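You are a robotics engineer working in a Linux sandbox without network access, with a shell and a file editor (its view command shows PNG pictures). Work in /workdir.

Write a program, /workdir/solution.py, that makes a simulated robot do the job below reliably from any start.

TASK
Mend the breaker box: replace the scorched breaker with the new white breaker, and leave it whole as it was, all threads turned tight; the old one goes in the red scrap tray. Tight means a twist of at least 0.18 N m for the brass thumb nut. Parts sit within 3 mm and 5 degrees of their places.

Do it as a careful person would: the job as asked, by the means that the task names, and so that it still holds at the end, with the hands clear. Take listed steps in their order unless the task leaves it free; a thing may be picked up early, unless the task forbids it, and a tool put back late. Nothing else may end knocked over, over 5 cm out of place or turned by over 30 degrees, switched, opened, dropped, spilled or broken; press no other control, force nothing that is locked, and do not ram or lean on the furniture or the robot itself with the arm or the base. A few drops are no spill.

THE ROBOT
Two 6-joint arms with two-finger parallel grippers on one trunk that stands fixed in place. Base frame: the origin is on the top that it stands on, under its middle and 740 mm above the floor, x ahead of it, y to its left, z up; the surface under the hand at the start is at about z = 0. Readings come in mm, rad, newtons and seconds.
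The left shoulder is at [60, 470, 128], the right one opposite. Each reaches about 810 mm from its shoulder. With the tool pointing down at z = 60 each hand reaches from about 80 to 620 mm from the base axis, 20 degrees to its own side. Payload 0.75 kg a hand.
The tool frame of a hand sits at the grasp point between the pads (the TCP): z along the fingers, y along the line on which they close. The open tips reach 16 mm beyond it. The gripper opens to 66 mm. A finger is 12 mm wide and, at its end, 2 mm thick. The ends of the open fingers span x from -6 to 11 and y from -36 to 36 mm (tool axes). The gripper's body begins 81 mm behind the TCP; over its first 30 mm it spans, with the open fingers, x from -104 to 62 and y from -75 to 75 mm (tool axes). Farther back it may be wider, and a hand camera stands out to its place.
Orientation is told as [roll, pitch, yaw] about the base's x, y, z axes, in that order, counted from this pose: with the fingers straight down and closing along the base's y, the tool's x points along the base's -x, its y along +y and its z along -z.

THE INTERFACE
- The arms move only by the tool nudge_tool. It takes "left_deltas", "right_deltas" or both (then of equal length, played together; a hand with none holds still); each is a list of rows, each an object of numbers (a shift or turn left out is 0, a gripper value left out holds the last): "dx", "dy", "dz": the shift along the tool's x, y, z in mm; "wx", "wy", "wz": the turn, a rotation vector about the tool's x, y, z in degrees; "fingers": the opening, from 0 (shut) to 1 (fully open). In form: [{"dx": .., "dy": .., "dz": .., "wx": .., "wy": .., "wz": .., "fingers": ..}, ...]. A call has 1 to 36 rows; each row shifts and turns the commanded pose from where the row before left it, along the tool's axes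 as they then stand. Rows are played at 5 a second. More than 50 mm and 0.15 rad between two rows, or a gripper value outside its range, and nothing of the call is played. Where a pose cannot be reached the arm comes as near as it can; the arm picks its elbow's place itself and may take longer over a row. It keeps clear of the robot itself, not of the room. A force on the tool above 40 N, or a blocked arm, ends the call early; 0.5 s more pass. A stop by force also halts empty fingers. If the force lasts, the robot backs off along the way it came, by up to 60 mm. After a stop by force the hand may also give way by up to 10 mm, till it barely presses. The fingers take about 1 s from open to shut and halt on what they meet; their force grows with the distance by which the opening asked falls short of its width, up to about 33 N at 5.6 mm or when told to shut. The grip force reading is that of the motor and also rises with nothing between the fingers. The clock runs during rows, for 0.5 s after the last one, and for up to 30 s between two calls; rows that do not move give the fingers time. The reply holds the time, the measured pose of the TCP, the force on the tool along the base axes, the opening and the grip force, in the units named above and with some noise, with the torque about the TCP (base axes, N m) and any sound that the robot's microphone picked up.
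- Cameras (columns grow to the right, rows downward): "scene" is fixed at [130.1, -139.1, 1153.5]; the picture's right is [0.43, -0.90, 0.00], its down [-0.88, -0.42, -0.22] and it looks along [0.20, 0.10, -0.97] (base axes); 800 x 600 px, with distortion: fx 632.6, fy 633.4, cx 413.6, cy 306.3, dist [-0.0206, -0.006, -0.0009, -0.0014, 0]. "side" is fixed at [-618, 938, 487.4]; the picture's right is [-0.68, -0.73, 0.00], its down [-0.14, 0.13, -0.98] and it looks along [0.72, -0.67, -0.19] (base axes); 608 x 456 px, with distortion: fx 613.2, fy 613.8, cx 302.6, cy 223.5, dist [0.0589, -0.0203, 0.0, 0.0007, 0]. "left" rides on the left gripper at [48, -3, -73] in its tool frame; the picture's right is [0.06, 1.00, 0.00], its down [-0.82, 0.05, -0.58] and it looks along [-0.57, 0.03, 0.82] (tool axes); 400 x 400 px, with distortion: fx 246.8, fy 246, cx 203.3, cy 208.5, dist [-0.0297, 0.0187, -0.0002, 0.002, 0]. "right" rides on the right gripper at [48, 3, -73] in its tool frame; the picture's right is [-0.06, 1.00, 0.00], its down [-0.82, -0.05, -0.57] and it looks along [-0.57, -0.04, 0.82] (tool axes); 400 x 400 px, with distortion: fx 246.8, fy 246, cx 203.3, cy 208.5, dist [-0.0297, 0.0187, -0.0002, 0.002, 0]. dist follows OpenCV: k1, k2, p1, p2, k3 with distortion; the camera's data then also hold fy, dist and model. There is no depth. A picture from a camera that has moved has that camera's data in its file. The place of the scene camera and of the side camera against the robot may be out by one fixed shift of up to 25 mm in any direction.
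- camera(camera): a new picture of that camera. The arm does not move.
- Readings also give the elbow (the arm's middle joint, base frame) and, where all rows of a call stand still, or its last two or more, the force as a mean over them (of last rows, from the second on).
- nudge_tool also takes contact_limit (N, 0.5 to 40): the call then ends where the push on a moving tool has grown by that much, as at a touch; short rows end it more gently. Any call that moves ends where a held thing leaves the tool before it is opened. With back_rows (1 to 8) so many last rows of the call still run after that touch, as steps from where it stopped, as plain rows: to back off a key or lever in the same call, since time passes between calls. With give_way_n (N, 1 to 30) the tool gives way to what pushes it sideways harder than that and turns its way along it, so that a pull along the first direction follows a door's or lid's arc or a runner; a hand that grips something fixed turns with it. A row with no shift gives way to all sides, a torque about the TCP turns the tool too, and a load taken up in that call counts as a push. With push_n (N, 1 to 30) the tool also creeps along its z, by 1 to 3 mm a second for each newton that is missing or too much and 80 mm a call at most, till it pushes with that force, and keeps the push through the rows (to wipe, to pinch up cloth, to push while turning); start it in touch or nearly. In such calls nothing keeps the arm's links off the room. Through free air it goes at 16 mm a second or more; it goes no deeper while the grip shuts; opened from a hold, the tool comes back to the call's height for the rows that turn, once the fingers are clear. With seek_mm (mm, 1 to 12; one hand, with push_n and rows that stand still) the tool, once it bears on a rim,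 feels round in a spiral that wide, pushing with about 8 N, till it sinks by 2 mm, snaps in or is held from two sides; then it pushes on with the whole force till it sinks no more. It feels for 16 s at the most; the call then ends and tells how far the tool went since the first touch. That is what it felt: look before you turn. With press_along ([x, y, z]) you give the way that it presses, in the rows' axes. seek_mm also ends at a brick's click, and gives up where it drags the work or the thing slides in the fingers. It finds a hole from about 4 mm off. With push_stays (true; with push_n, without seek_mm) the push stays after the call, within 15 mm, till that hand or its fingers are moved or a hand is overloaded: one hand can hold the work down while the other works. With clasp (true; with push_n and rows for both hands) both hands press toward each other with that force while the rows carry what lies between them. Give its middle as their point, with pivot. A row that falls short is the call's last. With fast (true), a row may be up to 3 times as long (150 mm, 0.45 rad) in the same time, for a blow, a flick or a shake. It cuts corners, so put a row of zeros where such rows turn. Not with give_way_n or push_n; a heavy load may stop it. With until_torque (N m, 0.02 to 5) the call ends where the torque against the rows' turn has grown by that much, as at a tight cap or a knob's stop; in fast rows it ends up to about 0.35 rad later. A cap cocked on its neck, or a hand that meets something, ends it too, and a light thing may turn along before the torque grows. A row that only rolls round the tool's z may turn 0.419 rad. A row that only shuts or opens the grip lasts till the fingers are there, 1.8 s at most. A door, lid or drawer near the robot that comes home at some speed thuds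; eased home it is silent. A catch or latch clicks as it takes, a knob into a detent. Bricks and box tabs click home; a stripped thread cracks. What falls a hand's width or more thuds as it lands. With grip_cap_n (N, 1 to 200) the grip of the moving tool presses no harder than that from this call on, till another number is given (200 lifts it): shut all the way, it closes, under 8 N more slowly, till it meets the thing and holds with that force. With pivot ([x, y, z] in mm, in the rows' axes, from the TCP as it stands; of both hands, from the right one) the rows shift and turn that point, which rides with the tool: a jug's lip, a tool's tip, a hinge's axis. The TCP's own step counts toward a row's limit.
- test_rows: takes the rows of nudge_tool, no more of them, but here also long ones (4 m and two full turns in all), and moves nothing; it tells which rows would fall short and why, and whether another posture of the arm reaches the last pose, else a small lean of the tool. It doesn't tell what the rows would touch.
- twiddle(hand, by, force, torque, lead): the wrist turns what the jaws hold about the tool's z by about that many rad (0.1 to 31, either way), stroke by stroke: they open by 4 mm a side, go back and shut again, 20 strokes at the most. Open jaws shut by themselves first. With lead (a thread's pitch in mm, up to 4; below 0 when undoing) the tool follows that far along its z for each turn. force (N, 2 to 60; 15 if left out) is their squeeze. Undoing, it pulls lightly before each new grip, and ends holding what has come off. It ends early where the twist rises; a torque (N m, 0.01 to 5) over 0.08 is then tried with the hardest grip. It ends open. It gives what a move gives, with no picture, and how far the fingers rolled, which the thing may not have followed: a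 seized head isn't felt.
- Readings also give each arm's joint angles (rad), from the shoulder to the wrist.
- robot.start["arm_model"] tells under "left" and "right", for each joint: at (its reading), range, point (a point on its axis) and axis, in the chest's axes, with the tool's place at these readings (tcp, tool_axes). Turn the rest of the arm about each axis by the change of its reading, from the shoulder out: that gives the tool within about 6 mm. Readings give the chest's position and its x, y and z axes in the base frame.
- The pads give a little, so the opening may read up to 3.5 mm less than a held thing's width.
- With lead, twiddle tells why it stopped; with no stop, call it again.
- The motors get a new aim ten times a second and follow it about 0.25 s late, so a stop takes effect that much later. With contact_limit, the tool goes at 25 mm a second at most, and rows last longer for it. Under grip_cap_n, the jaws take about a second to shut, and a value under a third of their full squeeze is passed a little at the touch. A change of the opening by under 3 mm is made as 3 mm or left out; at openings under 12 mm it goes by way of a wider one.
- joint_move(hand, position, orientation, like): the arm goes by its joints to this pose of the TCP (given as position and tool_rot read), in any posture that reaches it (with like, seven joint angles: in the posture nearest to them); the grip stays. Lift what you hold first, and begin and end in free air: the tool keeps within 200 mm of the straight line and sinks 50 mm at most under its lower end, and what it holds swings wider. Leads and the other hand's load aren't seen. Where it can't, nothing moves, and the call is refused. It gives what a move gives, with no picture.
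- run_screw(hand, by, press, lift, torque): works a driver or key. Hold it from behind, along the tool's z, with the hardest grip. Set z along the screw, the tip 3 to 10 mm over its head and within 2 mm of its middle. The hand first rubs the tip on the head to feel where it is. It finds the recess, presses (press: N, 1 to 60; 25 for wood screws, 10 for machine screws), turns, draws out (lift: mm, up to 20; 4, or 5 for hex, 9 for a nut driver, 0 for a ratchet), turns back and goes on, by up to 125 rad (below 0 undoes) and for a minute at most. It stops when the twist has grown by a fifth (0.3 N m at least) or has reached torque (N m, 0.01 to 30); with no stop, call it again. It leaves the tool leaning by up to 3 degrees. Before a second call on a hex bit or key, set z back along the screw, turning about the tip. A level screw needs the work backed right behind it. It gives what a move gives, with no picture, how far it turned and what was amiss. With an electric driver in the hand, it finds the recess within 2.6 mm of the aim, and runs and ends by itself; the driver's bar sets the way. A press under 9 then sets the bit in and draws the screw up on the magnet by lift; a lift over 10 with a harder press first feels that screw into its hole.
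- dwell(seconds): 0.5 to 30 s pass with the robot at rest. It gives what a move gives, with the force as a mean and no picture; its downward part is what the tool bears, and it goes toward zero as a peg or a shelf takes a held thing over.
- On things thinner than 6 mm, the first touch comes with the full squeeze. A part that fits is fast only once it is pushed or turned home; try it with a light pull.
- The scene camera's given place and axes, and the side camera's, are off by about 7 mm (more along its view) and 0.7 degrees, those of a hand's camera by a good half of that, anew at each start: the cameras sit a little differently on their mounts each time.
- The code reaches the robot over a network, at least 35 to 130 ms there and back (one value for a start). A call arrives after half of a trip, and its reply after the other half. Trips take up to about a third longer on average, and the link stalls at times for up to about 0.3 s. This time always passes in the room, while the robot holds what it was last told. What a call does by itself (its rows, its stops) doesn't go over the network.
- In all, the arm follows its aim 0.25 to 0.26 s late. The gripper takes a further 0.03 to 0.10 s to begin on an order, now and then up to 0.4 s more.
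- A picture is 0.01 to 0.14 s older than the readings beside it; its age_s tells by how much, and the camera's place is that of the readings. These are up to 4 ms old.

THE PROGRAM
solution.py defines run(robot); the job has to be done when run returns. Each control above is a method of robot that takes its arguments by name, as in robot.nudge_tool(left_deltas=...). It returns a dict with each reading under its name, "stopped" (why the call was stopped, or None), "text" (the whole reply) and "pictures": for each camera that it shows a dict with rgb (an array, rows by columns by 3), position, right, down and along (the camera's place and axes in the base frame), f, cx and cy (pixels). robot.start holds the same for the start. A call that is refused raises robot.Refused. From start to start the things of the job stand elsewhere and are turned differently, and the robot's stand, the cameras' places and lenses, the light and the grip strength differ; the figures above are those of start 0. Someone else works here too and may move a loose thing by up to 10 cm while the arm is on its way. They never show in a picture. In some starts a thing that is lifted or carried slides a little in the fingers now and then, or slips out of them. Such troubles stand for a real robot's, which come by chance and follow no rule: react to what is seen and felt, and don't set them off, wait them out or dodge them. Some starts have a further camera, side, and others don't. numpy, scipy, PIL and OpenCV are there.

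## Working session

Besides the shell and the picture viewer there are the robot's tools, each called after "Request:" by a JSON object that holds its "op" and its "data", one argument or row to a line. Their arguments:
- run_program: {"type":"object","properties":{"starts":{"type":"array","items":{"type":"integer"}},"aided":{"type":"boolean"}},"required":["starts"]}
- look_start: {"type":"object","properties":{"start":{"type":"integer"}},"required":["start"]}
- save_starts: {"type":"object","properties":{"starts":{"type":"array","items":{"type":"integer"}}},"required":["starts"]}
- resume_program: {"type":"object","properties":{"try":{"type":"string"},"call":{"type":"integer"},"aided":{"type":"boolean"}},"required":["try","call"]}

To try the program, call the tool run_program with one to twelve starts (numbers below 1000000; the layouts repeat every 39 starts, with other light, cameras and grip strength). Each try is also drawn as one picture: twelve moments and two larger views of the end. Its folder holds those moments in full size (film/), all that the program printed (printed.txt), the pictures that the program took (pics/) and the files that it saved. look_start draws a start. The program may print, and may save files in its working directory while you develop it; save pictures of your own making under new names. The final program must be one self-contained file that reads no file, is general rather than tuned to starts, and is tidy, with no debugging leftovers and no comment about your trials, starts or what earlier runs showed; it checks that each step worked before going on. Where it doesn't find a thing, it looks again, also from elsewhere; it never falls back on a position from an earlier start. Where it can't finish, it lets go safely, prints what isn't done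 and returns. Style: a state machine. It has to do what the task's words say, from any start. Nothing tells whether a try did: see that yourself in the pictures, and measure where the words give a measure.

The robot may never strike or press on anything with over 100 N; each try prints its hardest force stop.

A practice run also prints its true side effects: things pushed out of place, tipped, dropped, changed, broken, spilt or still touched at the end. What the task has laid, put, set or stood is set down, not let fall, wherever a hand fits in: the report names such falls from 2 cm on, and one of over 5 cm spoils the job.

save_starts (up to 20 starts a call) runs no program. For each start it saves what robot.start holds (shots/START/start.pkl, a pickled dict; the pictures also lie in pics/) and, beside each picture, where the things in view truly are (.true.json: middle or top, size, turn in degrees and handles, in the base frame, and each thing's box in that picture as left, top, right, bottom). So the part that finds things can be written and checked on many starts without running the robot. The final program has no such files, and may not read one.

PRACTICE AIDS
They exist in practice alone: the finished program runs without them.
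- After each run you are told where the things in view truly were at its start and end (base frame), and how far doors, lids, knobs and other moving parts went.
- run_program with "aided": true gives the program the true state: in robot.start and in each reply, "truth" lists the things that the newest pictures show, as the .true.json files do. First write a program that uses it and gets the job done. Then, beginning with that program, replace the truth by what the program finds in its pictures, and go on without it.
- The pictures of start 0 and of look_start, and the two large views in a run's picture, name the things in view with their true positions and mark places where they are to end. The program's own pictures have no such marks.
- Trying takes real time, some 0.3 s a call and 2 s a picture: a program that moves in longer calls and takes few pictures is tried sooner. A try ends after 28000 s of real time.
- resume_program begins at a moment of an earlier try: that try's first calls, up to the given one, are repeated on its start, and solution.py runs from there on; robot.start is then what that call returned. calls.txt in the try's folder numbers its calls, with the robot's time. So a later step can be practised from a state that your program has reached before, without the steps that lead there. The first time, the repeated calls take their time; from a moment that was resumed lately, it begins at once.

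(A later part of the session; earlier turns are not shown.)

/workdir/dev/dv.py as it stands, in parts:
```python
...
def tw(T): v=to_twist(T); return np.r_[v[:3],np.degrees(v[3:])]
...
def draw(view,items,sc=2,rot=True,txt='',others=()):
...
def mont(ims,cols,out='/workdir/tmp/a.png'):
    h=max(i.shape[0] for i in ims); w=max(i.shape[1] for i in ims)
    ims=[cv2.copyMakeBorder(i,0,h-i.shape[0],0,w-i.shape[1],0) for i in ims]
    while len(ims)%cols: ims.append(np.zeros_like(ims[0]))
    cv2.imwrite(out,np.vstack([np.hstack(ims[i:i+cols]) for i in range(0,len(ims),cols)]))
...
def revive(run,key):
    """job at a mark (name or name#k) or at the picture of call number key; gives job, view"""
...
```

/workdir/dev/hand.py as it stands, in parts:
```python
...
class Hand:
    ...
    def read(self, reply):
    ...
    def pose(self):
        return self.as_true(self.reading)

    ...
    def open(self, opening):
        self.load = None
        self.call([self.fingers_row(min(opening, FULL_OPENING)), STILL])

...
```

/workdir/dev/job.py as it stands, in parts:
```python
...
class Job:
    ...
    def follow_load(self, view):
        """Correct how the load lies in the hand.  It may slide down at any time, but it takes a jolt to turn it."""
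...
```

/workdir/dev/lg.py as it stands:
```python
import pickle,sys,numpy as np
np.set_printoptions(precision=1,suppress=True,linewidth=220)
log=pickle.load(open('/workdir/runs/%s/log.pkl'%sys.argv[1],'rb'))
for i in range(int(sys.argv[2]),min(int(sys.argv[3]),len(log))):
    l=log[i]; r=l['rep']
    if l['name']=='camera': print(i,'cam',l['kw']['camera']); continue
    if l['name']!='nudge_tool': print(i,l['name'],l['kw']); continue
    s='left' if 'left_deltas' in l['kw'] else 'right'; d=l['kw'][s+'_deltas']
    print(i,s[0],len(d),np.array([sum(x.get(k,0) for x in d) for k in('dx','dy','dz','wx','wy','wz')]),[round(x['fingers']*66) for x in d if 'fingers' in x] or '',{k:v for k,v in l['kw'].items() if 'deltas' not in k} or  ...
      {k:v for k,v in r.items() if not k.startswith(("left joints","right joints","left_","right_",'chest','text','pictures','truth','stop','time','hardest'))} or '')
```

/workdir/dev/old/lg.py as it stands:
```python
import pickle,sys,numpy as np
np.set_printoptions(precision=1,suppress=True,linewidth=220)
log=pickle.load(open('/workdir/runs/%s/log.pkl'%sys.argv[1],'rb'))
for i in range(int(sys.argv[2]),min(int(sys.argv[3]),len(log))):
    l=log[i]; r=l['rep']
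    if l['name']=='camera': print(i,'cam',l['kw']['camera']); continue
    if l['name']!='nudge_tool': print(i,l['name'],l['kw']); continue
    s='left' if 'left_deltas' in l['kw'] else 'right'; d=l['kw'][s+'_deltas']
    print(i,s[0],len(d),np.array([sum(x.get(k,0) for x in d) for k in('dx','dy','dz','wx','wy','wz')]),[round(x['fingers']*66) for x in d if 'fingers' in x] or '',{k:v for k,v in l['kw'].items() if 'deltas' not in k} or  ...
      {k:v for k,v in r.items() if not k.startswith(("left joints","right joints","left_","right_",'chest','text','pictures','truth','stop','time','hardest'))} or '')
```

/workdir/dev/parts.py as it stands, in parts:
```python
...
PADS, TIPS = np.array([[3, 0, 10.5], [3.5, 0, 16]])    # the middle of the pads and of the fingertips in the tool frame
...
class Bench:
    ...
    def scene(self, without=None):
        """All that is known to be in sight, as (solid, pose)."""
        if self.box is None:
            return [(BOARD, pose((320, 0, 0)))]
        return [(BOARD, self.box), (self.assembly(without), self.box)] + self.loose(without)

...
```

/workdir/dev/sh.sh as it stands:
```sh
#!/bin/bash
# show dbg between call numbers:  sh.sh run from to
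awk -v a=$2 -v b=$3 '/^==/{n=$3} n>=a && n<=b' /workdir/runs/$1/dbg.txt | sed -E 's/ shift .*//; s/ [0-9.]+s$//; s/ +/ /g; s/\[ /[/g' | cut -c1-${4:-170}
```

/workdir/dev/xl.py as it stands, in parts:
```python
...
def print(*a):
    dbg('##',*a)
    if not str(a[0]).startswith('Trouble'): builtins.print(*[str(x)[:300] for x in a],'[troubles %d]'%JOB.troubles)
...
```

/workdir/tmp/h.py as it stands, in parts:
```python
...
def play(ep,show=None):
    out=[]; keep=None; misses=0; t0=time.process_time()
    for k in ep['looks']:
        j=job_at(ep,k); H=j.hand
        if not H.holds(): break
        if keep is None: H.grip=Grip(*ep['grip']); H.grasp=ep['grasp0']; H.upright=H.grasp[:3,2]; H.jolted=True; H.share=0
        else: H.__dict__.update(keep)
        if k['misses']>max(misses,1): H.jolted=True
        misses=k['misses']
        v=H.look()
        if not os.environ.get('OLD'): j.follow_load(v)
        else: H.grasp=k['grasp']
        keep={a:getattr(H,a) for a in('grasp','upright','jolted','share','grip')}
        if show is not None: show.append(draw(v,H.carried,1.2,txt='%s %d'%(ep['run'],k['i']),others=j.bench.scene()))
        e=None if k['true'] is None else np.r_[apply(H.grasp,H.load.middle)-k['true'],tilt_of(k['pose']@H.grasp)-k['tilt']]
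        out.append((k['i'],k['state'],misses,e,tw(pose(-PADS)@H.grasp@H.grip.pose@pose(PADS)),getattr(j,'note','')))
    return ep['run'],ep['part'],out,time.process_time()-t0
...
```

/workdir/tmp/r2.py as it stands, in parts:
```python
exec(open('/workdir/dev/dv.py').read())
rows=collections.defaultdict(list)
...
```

```bash
cd /workdir; dev/sh.sh 029_start119 227 286 | grep -v " box " ; dev/sh.sh 029_start119 400 466 | grep -v " box " | head -50; python3 dev/lg.py 029_start119 440 465 | cut -c1-200
```

```text
== take:busbar 227 t 399.1
 grip right lean -4 True open 53.0 tilt 4 yaw 0
== lift:busbar 240 t 414.7
 ! 241 {'heard': 'pop'}
 243 busbar 0.71 46 [0. -0. 1.2 0. 0. -0. ]
 243 busbar 0.86 56 [-0.7 -0.3 -0.4 -0.2 0.6 -0.2] tilt 1
 true [([349.0, -44.0, 108.0], -90.0, 0)]
== park:busbar 243 t 418.0
 spot [178.3 -6.4 0. ] tilt 6 hand 2
 246 busbar 1.00 65 [0. 0. -0. -0. 0. 0.]
 248 busbar 0.74 48 [-0. 0. -0.2 -0. 0. -0. ]
 248 busbar 0.75 49 [-0.1 -0.4 0.1 0.2 0.7 0. ] tilt 6
 push 2 {'rows': 10} d [0.4 0.9 -10. ] F [2.2 7.5 11.2] at [-168.4 42.2 -55.7 0.4 5.9 0. ]
 push 2 {'rows': 14} d [1.3 0.6 0. ] F [-3.9 -7.7 7.1] at [-167.4 42.9 -55.7 0.5 6.3 0.2]
 256 busbar 0.96 92 [-1.1 0. 0.1 -0.5 19.8 -0.3] tilt 26
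 true [([186.0, -2.0, 13.0], -90.0, 25)]
== take:busbar 256 t 445.0
 grip right lean -28 False open 53.0 tilt 2 yaw 0
 261 busbar 0.99 94 [-0.3 -0.1 -0.1 -0.3 -0.2 -0.2] tilt 26
 263 busbar 0.98 94 [-0.3 -0. 0.2 0.3 0.4 0.3] tilt 26
 268 busbar 0.88 84 [-0.6 0. 0.4 0.1 0.9 -0. ] tilt 27
== lift:busbar 271 t 464.6
 273 busbar 0.55 44 [0. 0. 2.1 -0. 0. 0. ]
 273 busbar 0.96 77 [-0. 0.2 -1.9 0.1 4.5 -0.1] tilt 32
 true [([186.0, 0.0, 34.0], -90.0, 29)]
== park:busbar 273 t 466.7
 spot [178.3 -6.4 0. ] tilt 6 hand 27
 276 busbar 0.95 76 [0. -0. 0.1 -0. -0. 0. ]
 278 busbar 1.00 80 [-0. -0. -0.1 -0. -0. 0. ]
 push 2 {'rows': 10} d [-0.3 -0.1 -8.2] F [0.4 2.7 7.2] at [-166.7 41.8 -55.3 0.1 5.7 0.3]
 push 2 {'rows': 14} d [2.8 0.2 -0.2] F [-3.4 -7.9 6.7] at [-163.9 41.9 -55.5 0.1 5.8 0.5]
 287 busbar 0.65 62 [-0.4 -0.9 0.3 -0.2 -0.3 -0. ] tilt 5
 true [([186.0, -3.0, 14.0], -89.0, 4)]
== take:busbar 400 t 627.2
 grip right lean 0 True open 53.0 tilt 5 yaw 1
 404 busbar 0.86 77 [0.4 0.8 -0.9 0.1 0.8 0. ] tilt 6
 406 busbar 1.00 92 [-0.3 0.1 0.5 0.4 0.4 0.1] tilt 7
 410 busbar 0.99 74 [0.3 -0. 0.3 -0.1 0.2 -0.1] tilt 7
 settle 7 [0. -1.1 1. 1. -0.1 -0. ]
== lift:busbar 418 t 649.3
 420 busbar 0.74 48 [0. 0. 0.2 -0. 0. 0. ]
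 420 busbar 1.00 63 [-0. 0.6 -0.2 0.5 0.2 -0.3] tilt 8
 true [([185.0, -5.0, 32.0], -90.0, 5)]
== insert:busbar 420 t 651.3
 423 busbar 0.51 36 [-0. -2. 7.7 0.8 0. -0.1]
 423 busbar 0.76 51 [3.4 -0.8 -12.4 -0.3 -1.6 -0.3] tilt 1
 425 busbar 0.50 34 [-0. 0. -0.3 -0. 0. -0. ]
 425 busbar 0.50 34 [1.9 -2. -0.9 -1.3 -2.6 -0.7] tilt 3
 429 busbar 0.64 43 [-0. 0. 0.3 -0. -0. -0. ]
 429 busbar 0.71 47 [-0. -0.2 0.7 -0.1 -1.2 -0.2] tilt 1
 432 busbar 0.48 32 [0. 0. 0.2 0. 0. -0. ]
 432 busbar 0.48 32 [-0. -0.9 -0.3 -0.5 0.3 -0.4] tilt 1
 settle 9 [-0. 0.9 -0.7 -0.6 0.1 0. ]
 442 busbar 0.54 38 [-0. -1.9 6.1 0.7 0. -0. ]
 442 busbar 0.35 18 [-0. 4.4 -2.2 3.1 -0.8 0.2] tilt 4
 settle 8 [0.4 -0.4 1.1 -0.2 -0.6 -0.2]
 sink True 2 [-0.4 0.4 11.9 0.2 0.6 0.2] [-0.4 -0.2 4.2 -0.5 1. 0.1] [-5.9 -7.8 -1.2]
 true [([348.0, -43.0, 84.0], -90.0, 3)]
== press_home:busbar 452 t 688.1
 push 10 d [2.3 2.7 -6.6] F [2.7 2.6 11.7] at [2.6 3.1 -2.5 0.3 0.3 0.1]
 push 16 d [2.5 0.1 -0.9] F [4. 5. 18.4] at [5.6 3.8 -3.4 0.9 -0.3 -0. ]
 push 23 d [9.6 -0.2 -6.6] F [7.9 7.2 21.3] at [16.5 4.9 -10.1 2.4 -1.7 -0.8]
 push 30 d [2. -1.8 -19.8] F [9.6 6.2 33.6] at [18.9 3. -29.9 2.4 -2.2 0.1]
 ! 457 {'heard': 'pop'}
 push 1 d [-2.4 -1.9 0.1] F [2. -2. 4.2] at [15.2 -0.1 -29.8 0.9 -0.7 -1.1]
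 458 busbar 0.48 11 [-0.2 0.5 8.2 -0.4 -0. -0.1]
 458 busbar 0.32 9 [0.6 -0. 0.3 -0. -0.7 0. ] tilt 2
 ! 459 {'heard': 'snap'}
 464 busbar 0.28 25 [-0.1 -0.2 2.1 0.1 -0. -0.2]
## Trouble: the busbar is not in its place.
 true [([355.0, -44.0, 71.0], -90.0, 90)]
== recover:busbar 464 t 708.6
 true [([355.0, -44.0, 71.0], -90.0, 90)]
== search:busbar 466 t 711.9
 469 busbar 0.40 48 [0.1 -0.6 3. -0. 0. 0.2]
 469 detect busbar 0.53 50 (array([351.4, -44.8, 87.6]), -3, 18) [([355.0, -44.0, 71.0], -90.0, 90)]
 474 busbar 0.23 27 [-0.4 -0.4 0.1 0.1 0. 0.4]
 474 detect busbar 0.42 42 (array([345.3, -48.7, 103.9]), -1, 20) [([355.0, -44.0, 71.0], -90.0, 90)]
 477 busbar 0.00 0 [0. 0. 0. 0. 0. -0.]
 477 detect busbar 0.00 0 (array([347.3, -45.2, 88.1]), -12, 42) [([355.0, -44.0, 71.0], -90.0, 90)]
 480 busbar 0.60 6 [-0.4 0.3 -2.5 -0.3 -0.3 0.6]
 480 detect busbar 0.50 24 (array([342.5, -56.3, 85.3]), 16, 46) [([355.0, -44.0, 71.0], -90.0, 90)]
 484 busbar 0.52 29 [-0. -0.1 0.2 0.9 0.1 -0.6]
440 r 1 [  0.8   0.8 -18.   -1.6  -1.2  -0.1]   -> [350.1, -47.5, 115.2] [1.9 3.2 2.4] F [0.1, 1.5, -5.6] tz -0.02 w 38.7 677.0  
441 r 1 [-0.4  2.7 -0.  -0.8 -0.1 -0.5]   -> [350.5, -45.8, 116.7] [2.4 3.  2.6] F [4.0, 6.1, -3.3] tz 0.01 w 38.7 677.9  
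442 cam right
443 r 1 [ 0.4  1.8 -4.9 -0.8 -0.3 -0. ]   -> [351.1, -43.6, 121.1] [3.3 2.6 2.6] F [2.6, 2.7, -3.8] tz 0.03 w 38.7 680.4  
444 r 1 [ 0.1  0.1 -0.  -0.   0.   0.7]   -> [350.3, -42.7, 123.3] [3.7 2.7 2.3] F [5.3, 7.8, -2.6] tz 0.04 w 38.7 681.3  
445 r 1 [ 0.9 -4.2  4.9  1.   0.2  0. ]   -> [351.4, -43.7, 123.7] [3.5 2.3 2.2] F [7.5, 10.7, -0.2] tz 0.02 w 38.7 682.3  
446 r 1 [ 0.7 -0.4 15.8  1.1  1.4 -0.3]   -> [349.0, -44.7, 120.8] [3.4 3.  2.3] F [1.9, 3.2, 3.5] tz -0.03 w 38.7 683.1  
447 r 1 [-1.7  0.8 -0.  -0.2 -0.5 -0. ]   -> [349.6, -45.0, 118.5] [3.2 3.1 2.3] F [-3.2, -5.0, 1.0] tz -0.05 w 38.7 683.9  
448 r 1 [ 0.   0.4 -2.7  1.   0.8 -0.1]   -> [349.9, -45.6, 118.0] [2.3 3.7 2.4] F [-7.5, -10.1, -3.9] tz -0.08 w 38.7 684.7  
449 r 1 [-0.2  2.8 -3.1 -0.7 -0.1 -0. ]   -> [350.0, -43.8, 118.8] [2.5 3.7 2.5] F [-3.5, -5.5, -1.1] tz 0.03 w 38.7 685.5  
450 r 1 [-1.7  0.2 -1.7 -0.  -0.5 -0.1]   -> [350.8, -42.5, 120.8] [2.8 3.4 2.7] F [-6.2, -8.6, -2.3] tz 0.02 w 38.7 686.5  
451 r 1 [-0.6 -0.6  5.7  0.6  0.3  0.4]   -> [351.5, -42.4, 116.4] [2.4 3.6 2.3] F [-9.0, -11.6, -4.4] tz 0.0 w 38.7 687.3  
452 r 1 [-0.2 -0.3  4.8  0.4  0.3 -0.5]   -> [351.2, -42.5, 113.1] [2.1 3.9 2.5] F [-5.9, -7.8, -1.2] tz -0.01 w 38.7 688.1  
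453 r 8 [0. 0. 0. 0. 0. 0.]  {'push_n': 10, 'press_along': [-0.04241247779097042, -0.010382953003431616, 0.9990462331716982]} -> [353.5, -39.8, 106.5] [2.9 3.2 2.6] F [2.7, 2.6, 11.7] tz 0.0 w 38.7 69
454 r 8 [0. 0. 0. 0. 0. 0.]  {'push_n': 16, 'press_along': [-0.030451304731076708, -0.023365576036548836, 0.9992631124466945]} -> [356.0, -39.7, 105.6] [3.5 2.6 2.4] F [4.0, 5.0, 18.4] tz -0.01 w 38.7
455 r 8 [0. 0. 0. 0. 0. 0.]  {'push_n': 23, 'press_along': [-0.0193790589082412, -0.03444932930860174, 0.99921854255514]} -> [365.6, -39.9, 99.0] [4.9 1.1 1.6] F [7.9, 7.2, 21.3] tz -0.02 w 38.9 694.8
456 r 8 [0. 0. 0. 0. 0. 0.]  {'push_n': 30, 'press_along': [0.0059797136912619585, -0.05979151213931653, 0.9981929763829559]} -> [367.6, -41.7, 79.2] [4.9 0.7 2.5] F [9.6, 6.2, 33.6] tz 0.17 w 38.9 69
457 r 8 [0. 0. 0. 0. 0. 0.]  {'push_n': 1, 'press_along': [0.013554586090787251, -0.05937359139451877, 0.9981438021852483]} -> [365.2, -43.6, 79.3] [3.5 2.2 1.4] F [2.0, -2.0, 4.2] tz -0.1 w 38.9 699.
458 cam right
459 r 1 [-12.4  -2.4  -9.   -2.1  -2.    1.3]   -> [365.6, -43.3, 79.0] [4.  1.8 1.6] F [5.4, 7.1, 9.4] tz 0.09 w 38.9 703.1  {'heard': 'snap'}
460 r 2 [0. 0. 0. 0. 0. 0.] [53]  -> [365.6, -43.4, 78.8] [4.  1.8 1.6] F [-0.9, -1.4, 1.4] tz 0.01 w 53.0 704.3  
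461 r 6 [ -2.    2.5 -42.3  -1.4  -1.3  -0.1]   -> [364.9, -44.9, 104.0] [3.9 1.6 1.2] F [1.4, -0.1, -6.1] tz -0.02 w 53.0 706.1  
462 r 3 [  0.3   0.6 -24.9  -0.1  -0.    0.1]   -> [365.6, -46.5, 129.3] [3.9 1.7 1.3] F [-0.2, -0.1, -5.5] tz 0.02 w 53.0 707.3  
463 r 2 [0. 0. 0. 0. 0. 0.] [66]  -> [365.7, -46.2, 132.2] [4.3 1.4 1.3] F [5.2, 8.1, -0.4] tz -0.03 w 66.0 708.6  
464 cam right
```

```bash
cd /workdir; cat > tmp/c1.py <<'E'
exec(open('/workdir/dev/dv.py').read())
run='029_start119'
ims=[]
def crop(im): return im[230:560,100:560]
for k in (420,423,425,429,432,442):
    j,v=revive(run,k); a=draw(v,j.hand.carried,1.65,others=j.bench.scene()); j.follow_load(v); b=draw(v,j.hand.carried,1.65,others=j.bench.scene())
    for im,t in((a,'before'),(b,'after')):
        im=crop(im).copy(); cv2.putText(im,'%s %d'%(t,k),(4,16),0,.5,(0,255,255),1); ims.append(im)
    print(k,tw(pose(-PADS)@j.hand.grasp@j.hand.grip.pose@pose(PADS)))
mont(ims,4)
E
python3 tmp/c1.py
```

```text
420 [ 0.   0.3 -0.8 -0.5  0.1  0.3]
423 [-2.7 -0.7 11.5  0.3 -1.4  0.3]
425 [-2.7 -0.7 11.2  0.3 -1.4  0.3]
429 [-2.7 -0.6 11.5  0.3 -1.4  0.3]
432 [-2.7 -0.6 11.6  0.3 -1.4  0.3]
442 [-2.7 -2.7 17.8  1.1 -1.4  0.3]
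```

View /workdir/tmp/a.png

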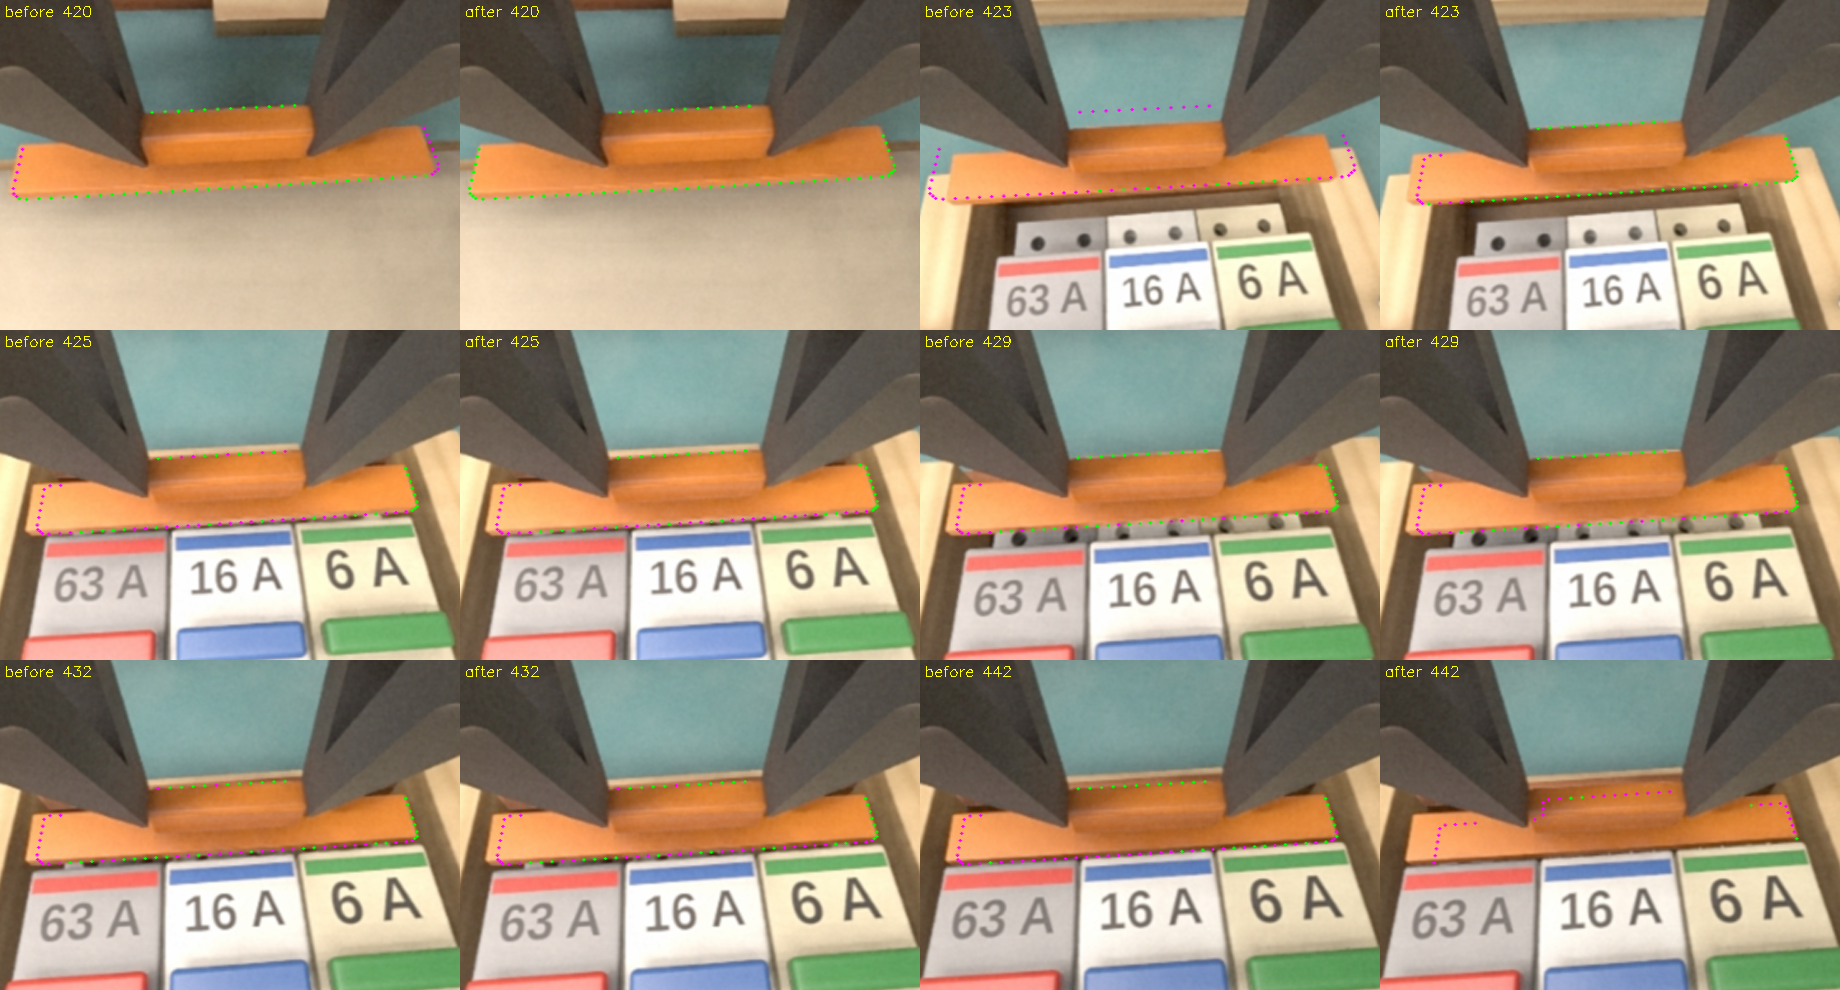

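```bash
cd /workdir; export OMP_NUM_THREADS=1 OPENBLAS_NUM_THREADS=1; sed -i "s/if k\['misses'\]>max(misses,1): H.jolted=True/if k['misses']>max(misses,1): H.jolted=H.knocked=True/; s/H.jolted=True; H.share=0/H.jolted=True; H.knocked=False; H.share=0/; s/('grasp','upright','jolted','share','grip')/('grasp','upright','jolted','knocked','share','grip')/" tmp/h.py; (python3 tmp/c3.py $(cd runs; ls -d 024_* 026_* 023_start[0-2]*) > tmp/o1.txt 2>&1 &  python3 tmp/c3.py $(cd runs; ls -d 025_* 029_* 023_start[3-9]*) > tmp/o2.txt 2>&1; wait); cat tmp/o1.txt tmp/o2.txt | tr '\n' ' ' | cut -c1-300
```

```text
Still running in the background as job /tmp/bash_jobs.1000/c90462737e87 (pid 11823).
```

```bash
cat /tmp/bash_jobs.1000/c90462737e87/rc; cd /workdir; ls; ls dev tmp | head -150; wc -l dev/*.py
```

```text
__pycache__
dev
pics
runs
shots
solution.py
start0
tmp
dev:
bx.sh
dv.py
geom.py
hand.py
head.py
job.py
lg.py
mont.py
old
parts.py
sh.sh
sub.py
tr.sh
vis.py
xl.py

tmp:
P2.pkl
a.png
b.png
b1.py
b2.py
b3.py
b4.py
b5.py
c1.py
c2.py
c3.py
c4.py
c5.py
e1.py
e2.py
e3.py
e4.py
e5.py
e6.py
eps_022_start11.pkl
eps_022_start12.pkl
eps_022_start17.pkl
eps_022_start18.pkl
eps_022_start19.pkl
eps_022_start2.pkl
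eps_022_start20.pkl
eps_022_start21.pkl
eps_022_start22.pkl
eps_022_start23.pkl
eps_022_start38.pkl
eps_022_start9.pkl
eps_023_start24.pkl
eps_023_start25.pkl
eps_023_start26.pkl
eps_023_start27.pkl
eps_023_start28.pkl
eps_023_start29.pkl
eps_023_start30.pkl
eps_023_start31.pkl
eps_023_start32.pkl
eps_023_start34.pkl
eps_023_start36.pkl
eps_023_start37.pkl
eps_024_start0.pkl
eps_024_start17.pkl
eps_024_start20.pkl
eps_024_start25.pkl
eps_024_start26.pkl
eps_024_start29.pkl
eps_024_start32.pkl
eps_024_start36.pkl
eps_024_start37.pkl
eps_024_start4.pkl
eps_024_start6.pkl
eps_024_start9.pkl
eps_025_start20.pkl
eps_025_start40.pkl
eps_025_start42.pkl
eps_025_start44.pkl
eps_025_start46.pkl
eps_025_start47.pkl
eps_025_start49.pkl
eps_025_start52.pkl
eps_025_start53.pkl
eps_025_start54.pkl
eps_025_start72.pkl
eps_025_start74.pkl
f1.py
fing.pkl
g1.py
h.py
hv.py
k1.py
l1.py
l2.py
m0.png
m1.png
m2.png
m3.png
n1.py
n2.py
n3.py
n4.py
n5.py
n5.txt
n6.py
nuts.pkl
nuts_res.pkl
o.py
o1.txt
o2.txt
oldeps
p1.py
q1.py
r1.py
r2.py
res.pkl
s1.py
s2.py
smoke.py
smoke2.py
smoke3.py
smoke4.py
smoke5.py
smoke6.py
t.py
t1.py
t2.py
v1.py
v2.py
x_stop.py
    59 dev/dv.py
   103 dev/geom.py
   380 dev/hand.py
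    16 dev/head.py
   687 dev/job.py
    10 dev/lg.py
    13 dev/mont.py
   329 dev/parts.py
    13 dev/sub.py
   372 dev/vis.py
   111 dev/xl.py
  2093 totalcat: /tmp/bash_jobs.1000/c90462737e87/rc: No such file or directory
```

```bash
cd /workdir; cat dev/head.py dev/geom.py
```

```text
"""Replace the scorched breaker in the breaker box.

The thumb nuts, the cover and the busbar come off and are parked, the scorched breaker goes into the scrap tray, and
the box is built up again round the new breaker.  The arms are soft, so every close move is corrected by the hand's
camera, which fits edge models of the parts to its pictures.  The state machine is the class Job at the end.
"""
import collections
import functools
import itertools
import math

import cv2
import numpy as np
from scipy.optimize import least_squares
from scipy.spatial.transform import Rotation

# --------------------------------------------------------------------------
# Poses are 4 x 4 matrices in mm.  A twist is [shift, rotation vector].
# --------------------------------------------------------------------------
TOOL_DOWN = np.diag([-1.0, 1.0, -1.0])
inv = np.linalg.inv


def pose(place=(0, 0, 0), axes=None):
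    T = np.eye(4)
    T[:3, 3] = place
    if axes is not None:
        T[:3, :3] = axes
    return T


def turn(vector):
    return Rotation.from_rotvec(vector).as_matrix()


def turn_vector(axes):
    return Rotation.from_matrix(axes).as_rotvec()


def turned(x=0.0, y=0.0, z=0.0):
    """A pure turn, by a rotation vector in degrees."""
    return pose(axes=turn(np.radians((x, y, z))))


def flat(x, y, z, yaw=0.0):
    """Pose of a level thing; yaw in degrees."""
    return pose((x, y, z)) @ turned(z=yaw)


def hand_pose(x, y, z, yaw):
    """Tool pose with the fingers down."""
    return flat(x, y, z, yaw) @ pose(axes=TOOL_DOWN)


def apply(T, points):
    return np.asarray(points, float) @ T[:3, :3].T + T[:3, 3]


def from_twist(v):
    return pose(v[:3], turn(v[3:]))


def to_twist(T):
    return np.r_[T[:3, 3], turn_vector(T[:3, :3])]


def raised(T, height):
    return pose((0, 0, height)) @ T


def backed(T, distance):
    """A tool pose drawn back along its fingers."""
    return T @ pose((0, 0, -distance))


def swung(T, point, vector):
    """T turned about a point by a rotation vector, both in the frame that T is given in."""
    return pose(point, turn(vector)) @ pose(-np.asarray(point, float)) @ T


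def yaw_of(T):
    return math.degrees(math.atan2(T[1, 0] - T[0, 1], T[0, 0] + T[1, 1]))


def hand_yaw(T):
    return yaw_of(T @ pose(axes=TOOL_DOWN))


def tilt_of(T):
    return math.degrees(math.acos(np.clip(T[2, 2], -1, 1)))


def hand_tilt(T):
    return 180 - tilt_of(T)


def apart(one, other):
    """Distance and angle in degrees between two poses."""
    twist = to_twist(inv(one) @ other)
    return np.linalg.norm(twist[:3]), math.degrees(np.linalg.norm(twist[3:]))


def wrap(degrees):
    return (degrees + 180) % 360 - 180


def spread(shift, angle):
    """Standard deviations of a twist, from mm and degrees."""
    return np.r_[np.broadcast_to(shift, 3), np.radians(np.broadcast_to(angle, 3))]


def unit(vectors):
    return vectors / np.maximum(np.linalg.norm(vectors, axis=-1, keepdims=True), 1e-9)


def lattice(*ranges):
    return np.array(list(itertools.product(*ranges)), float)
```

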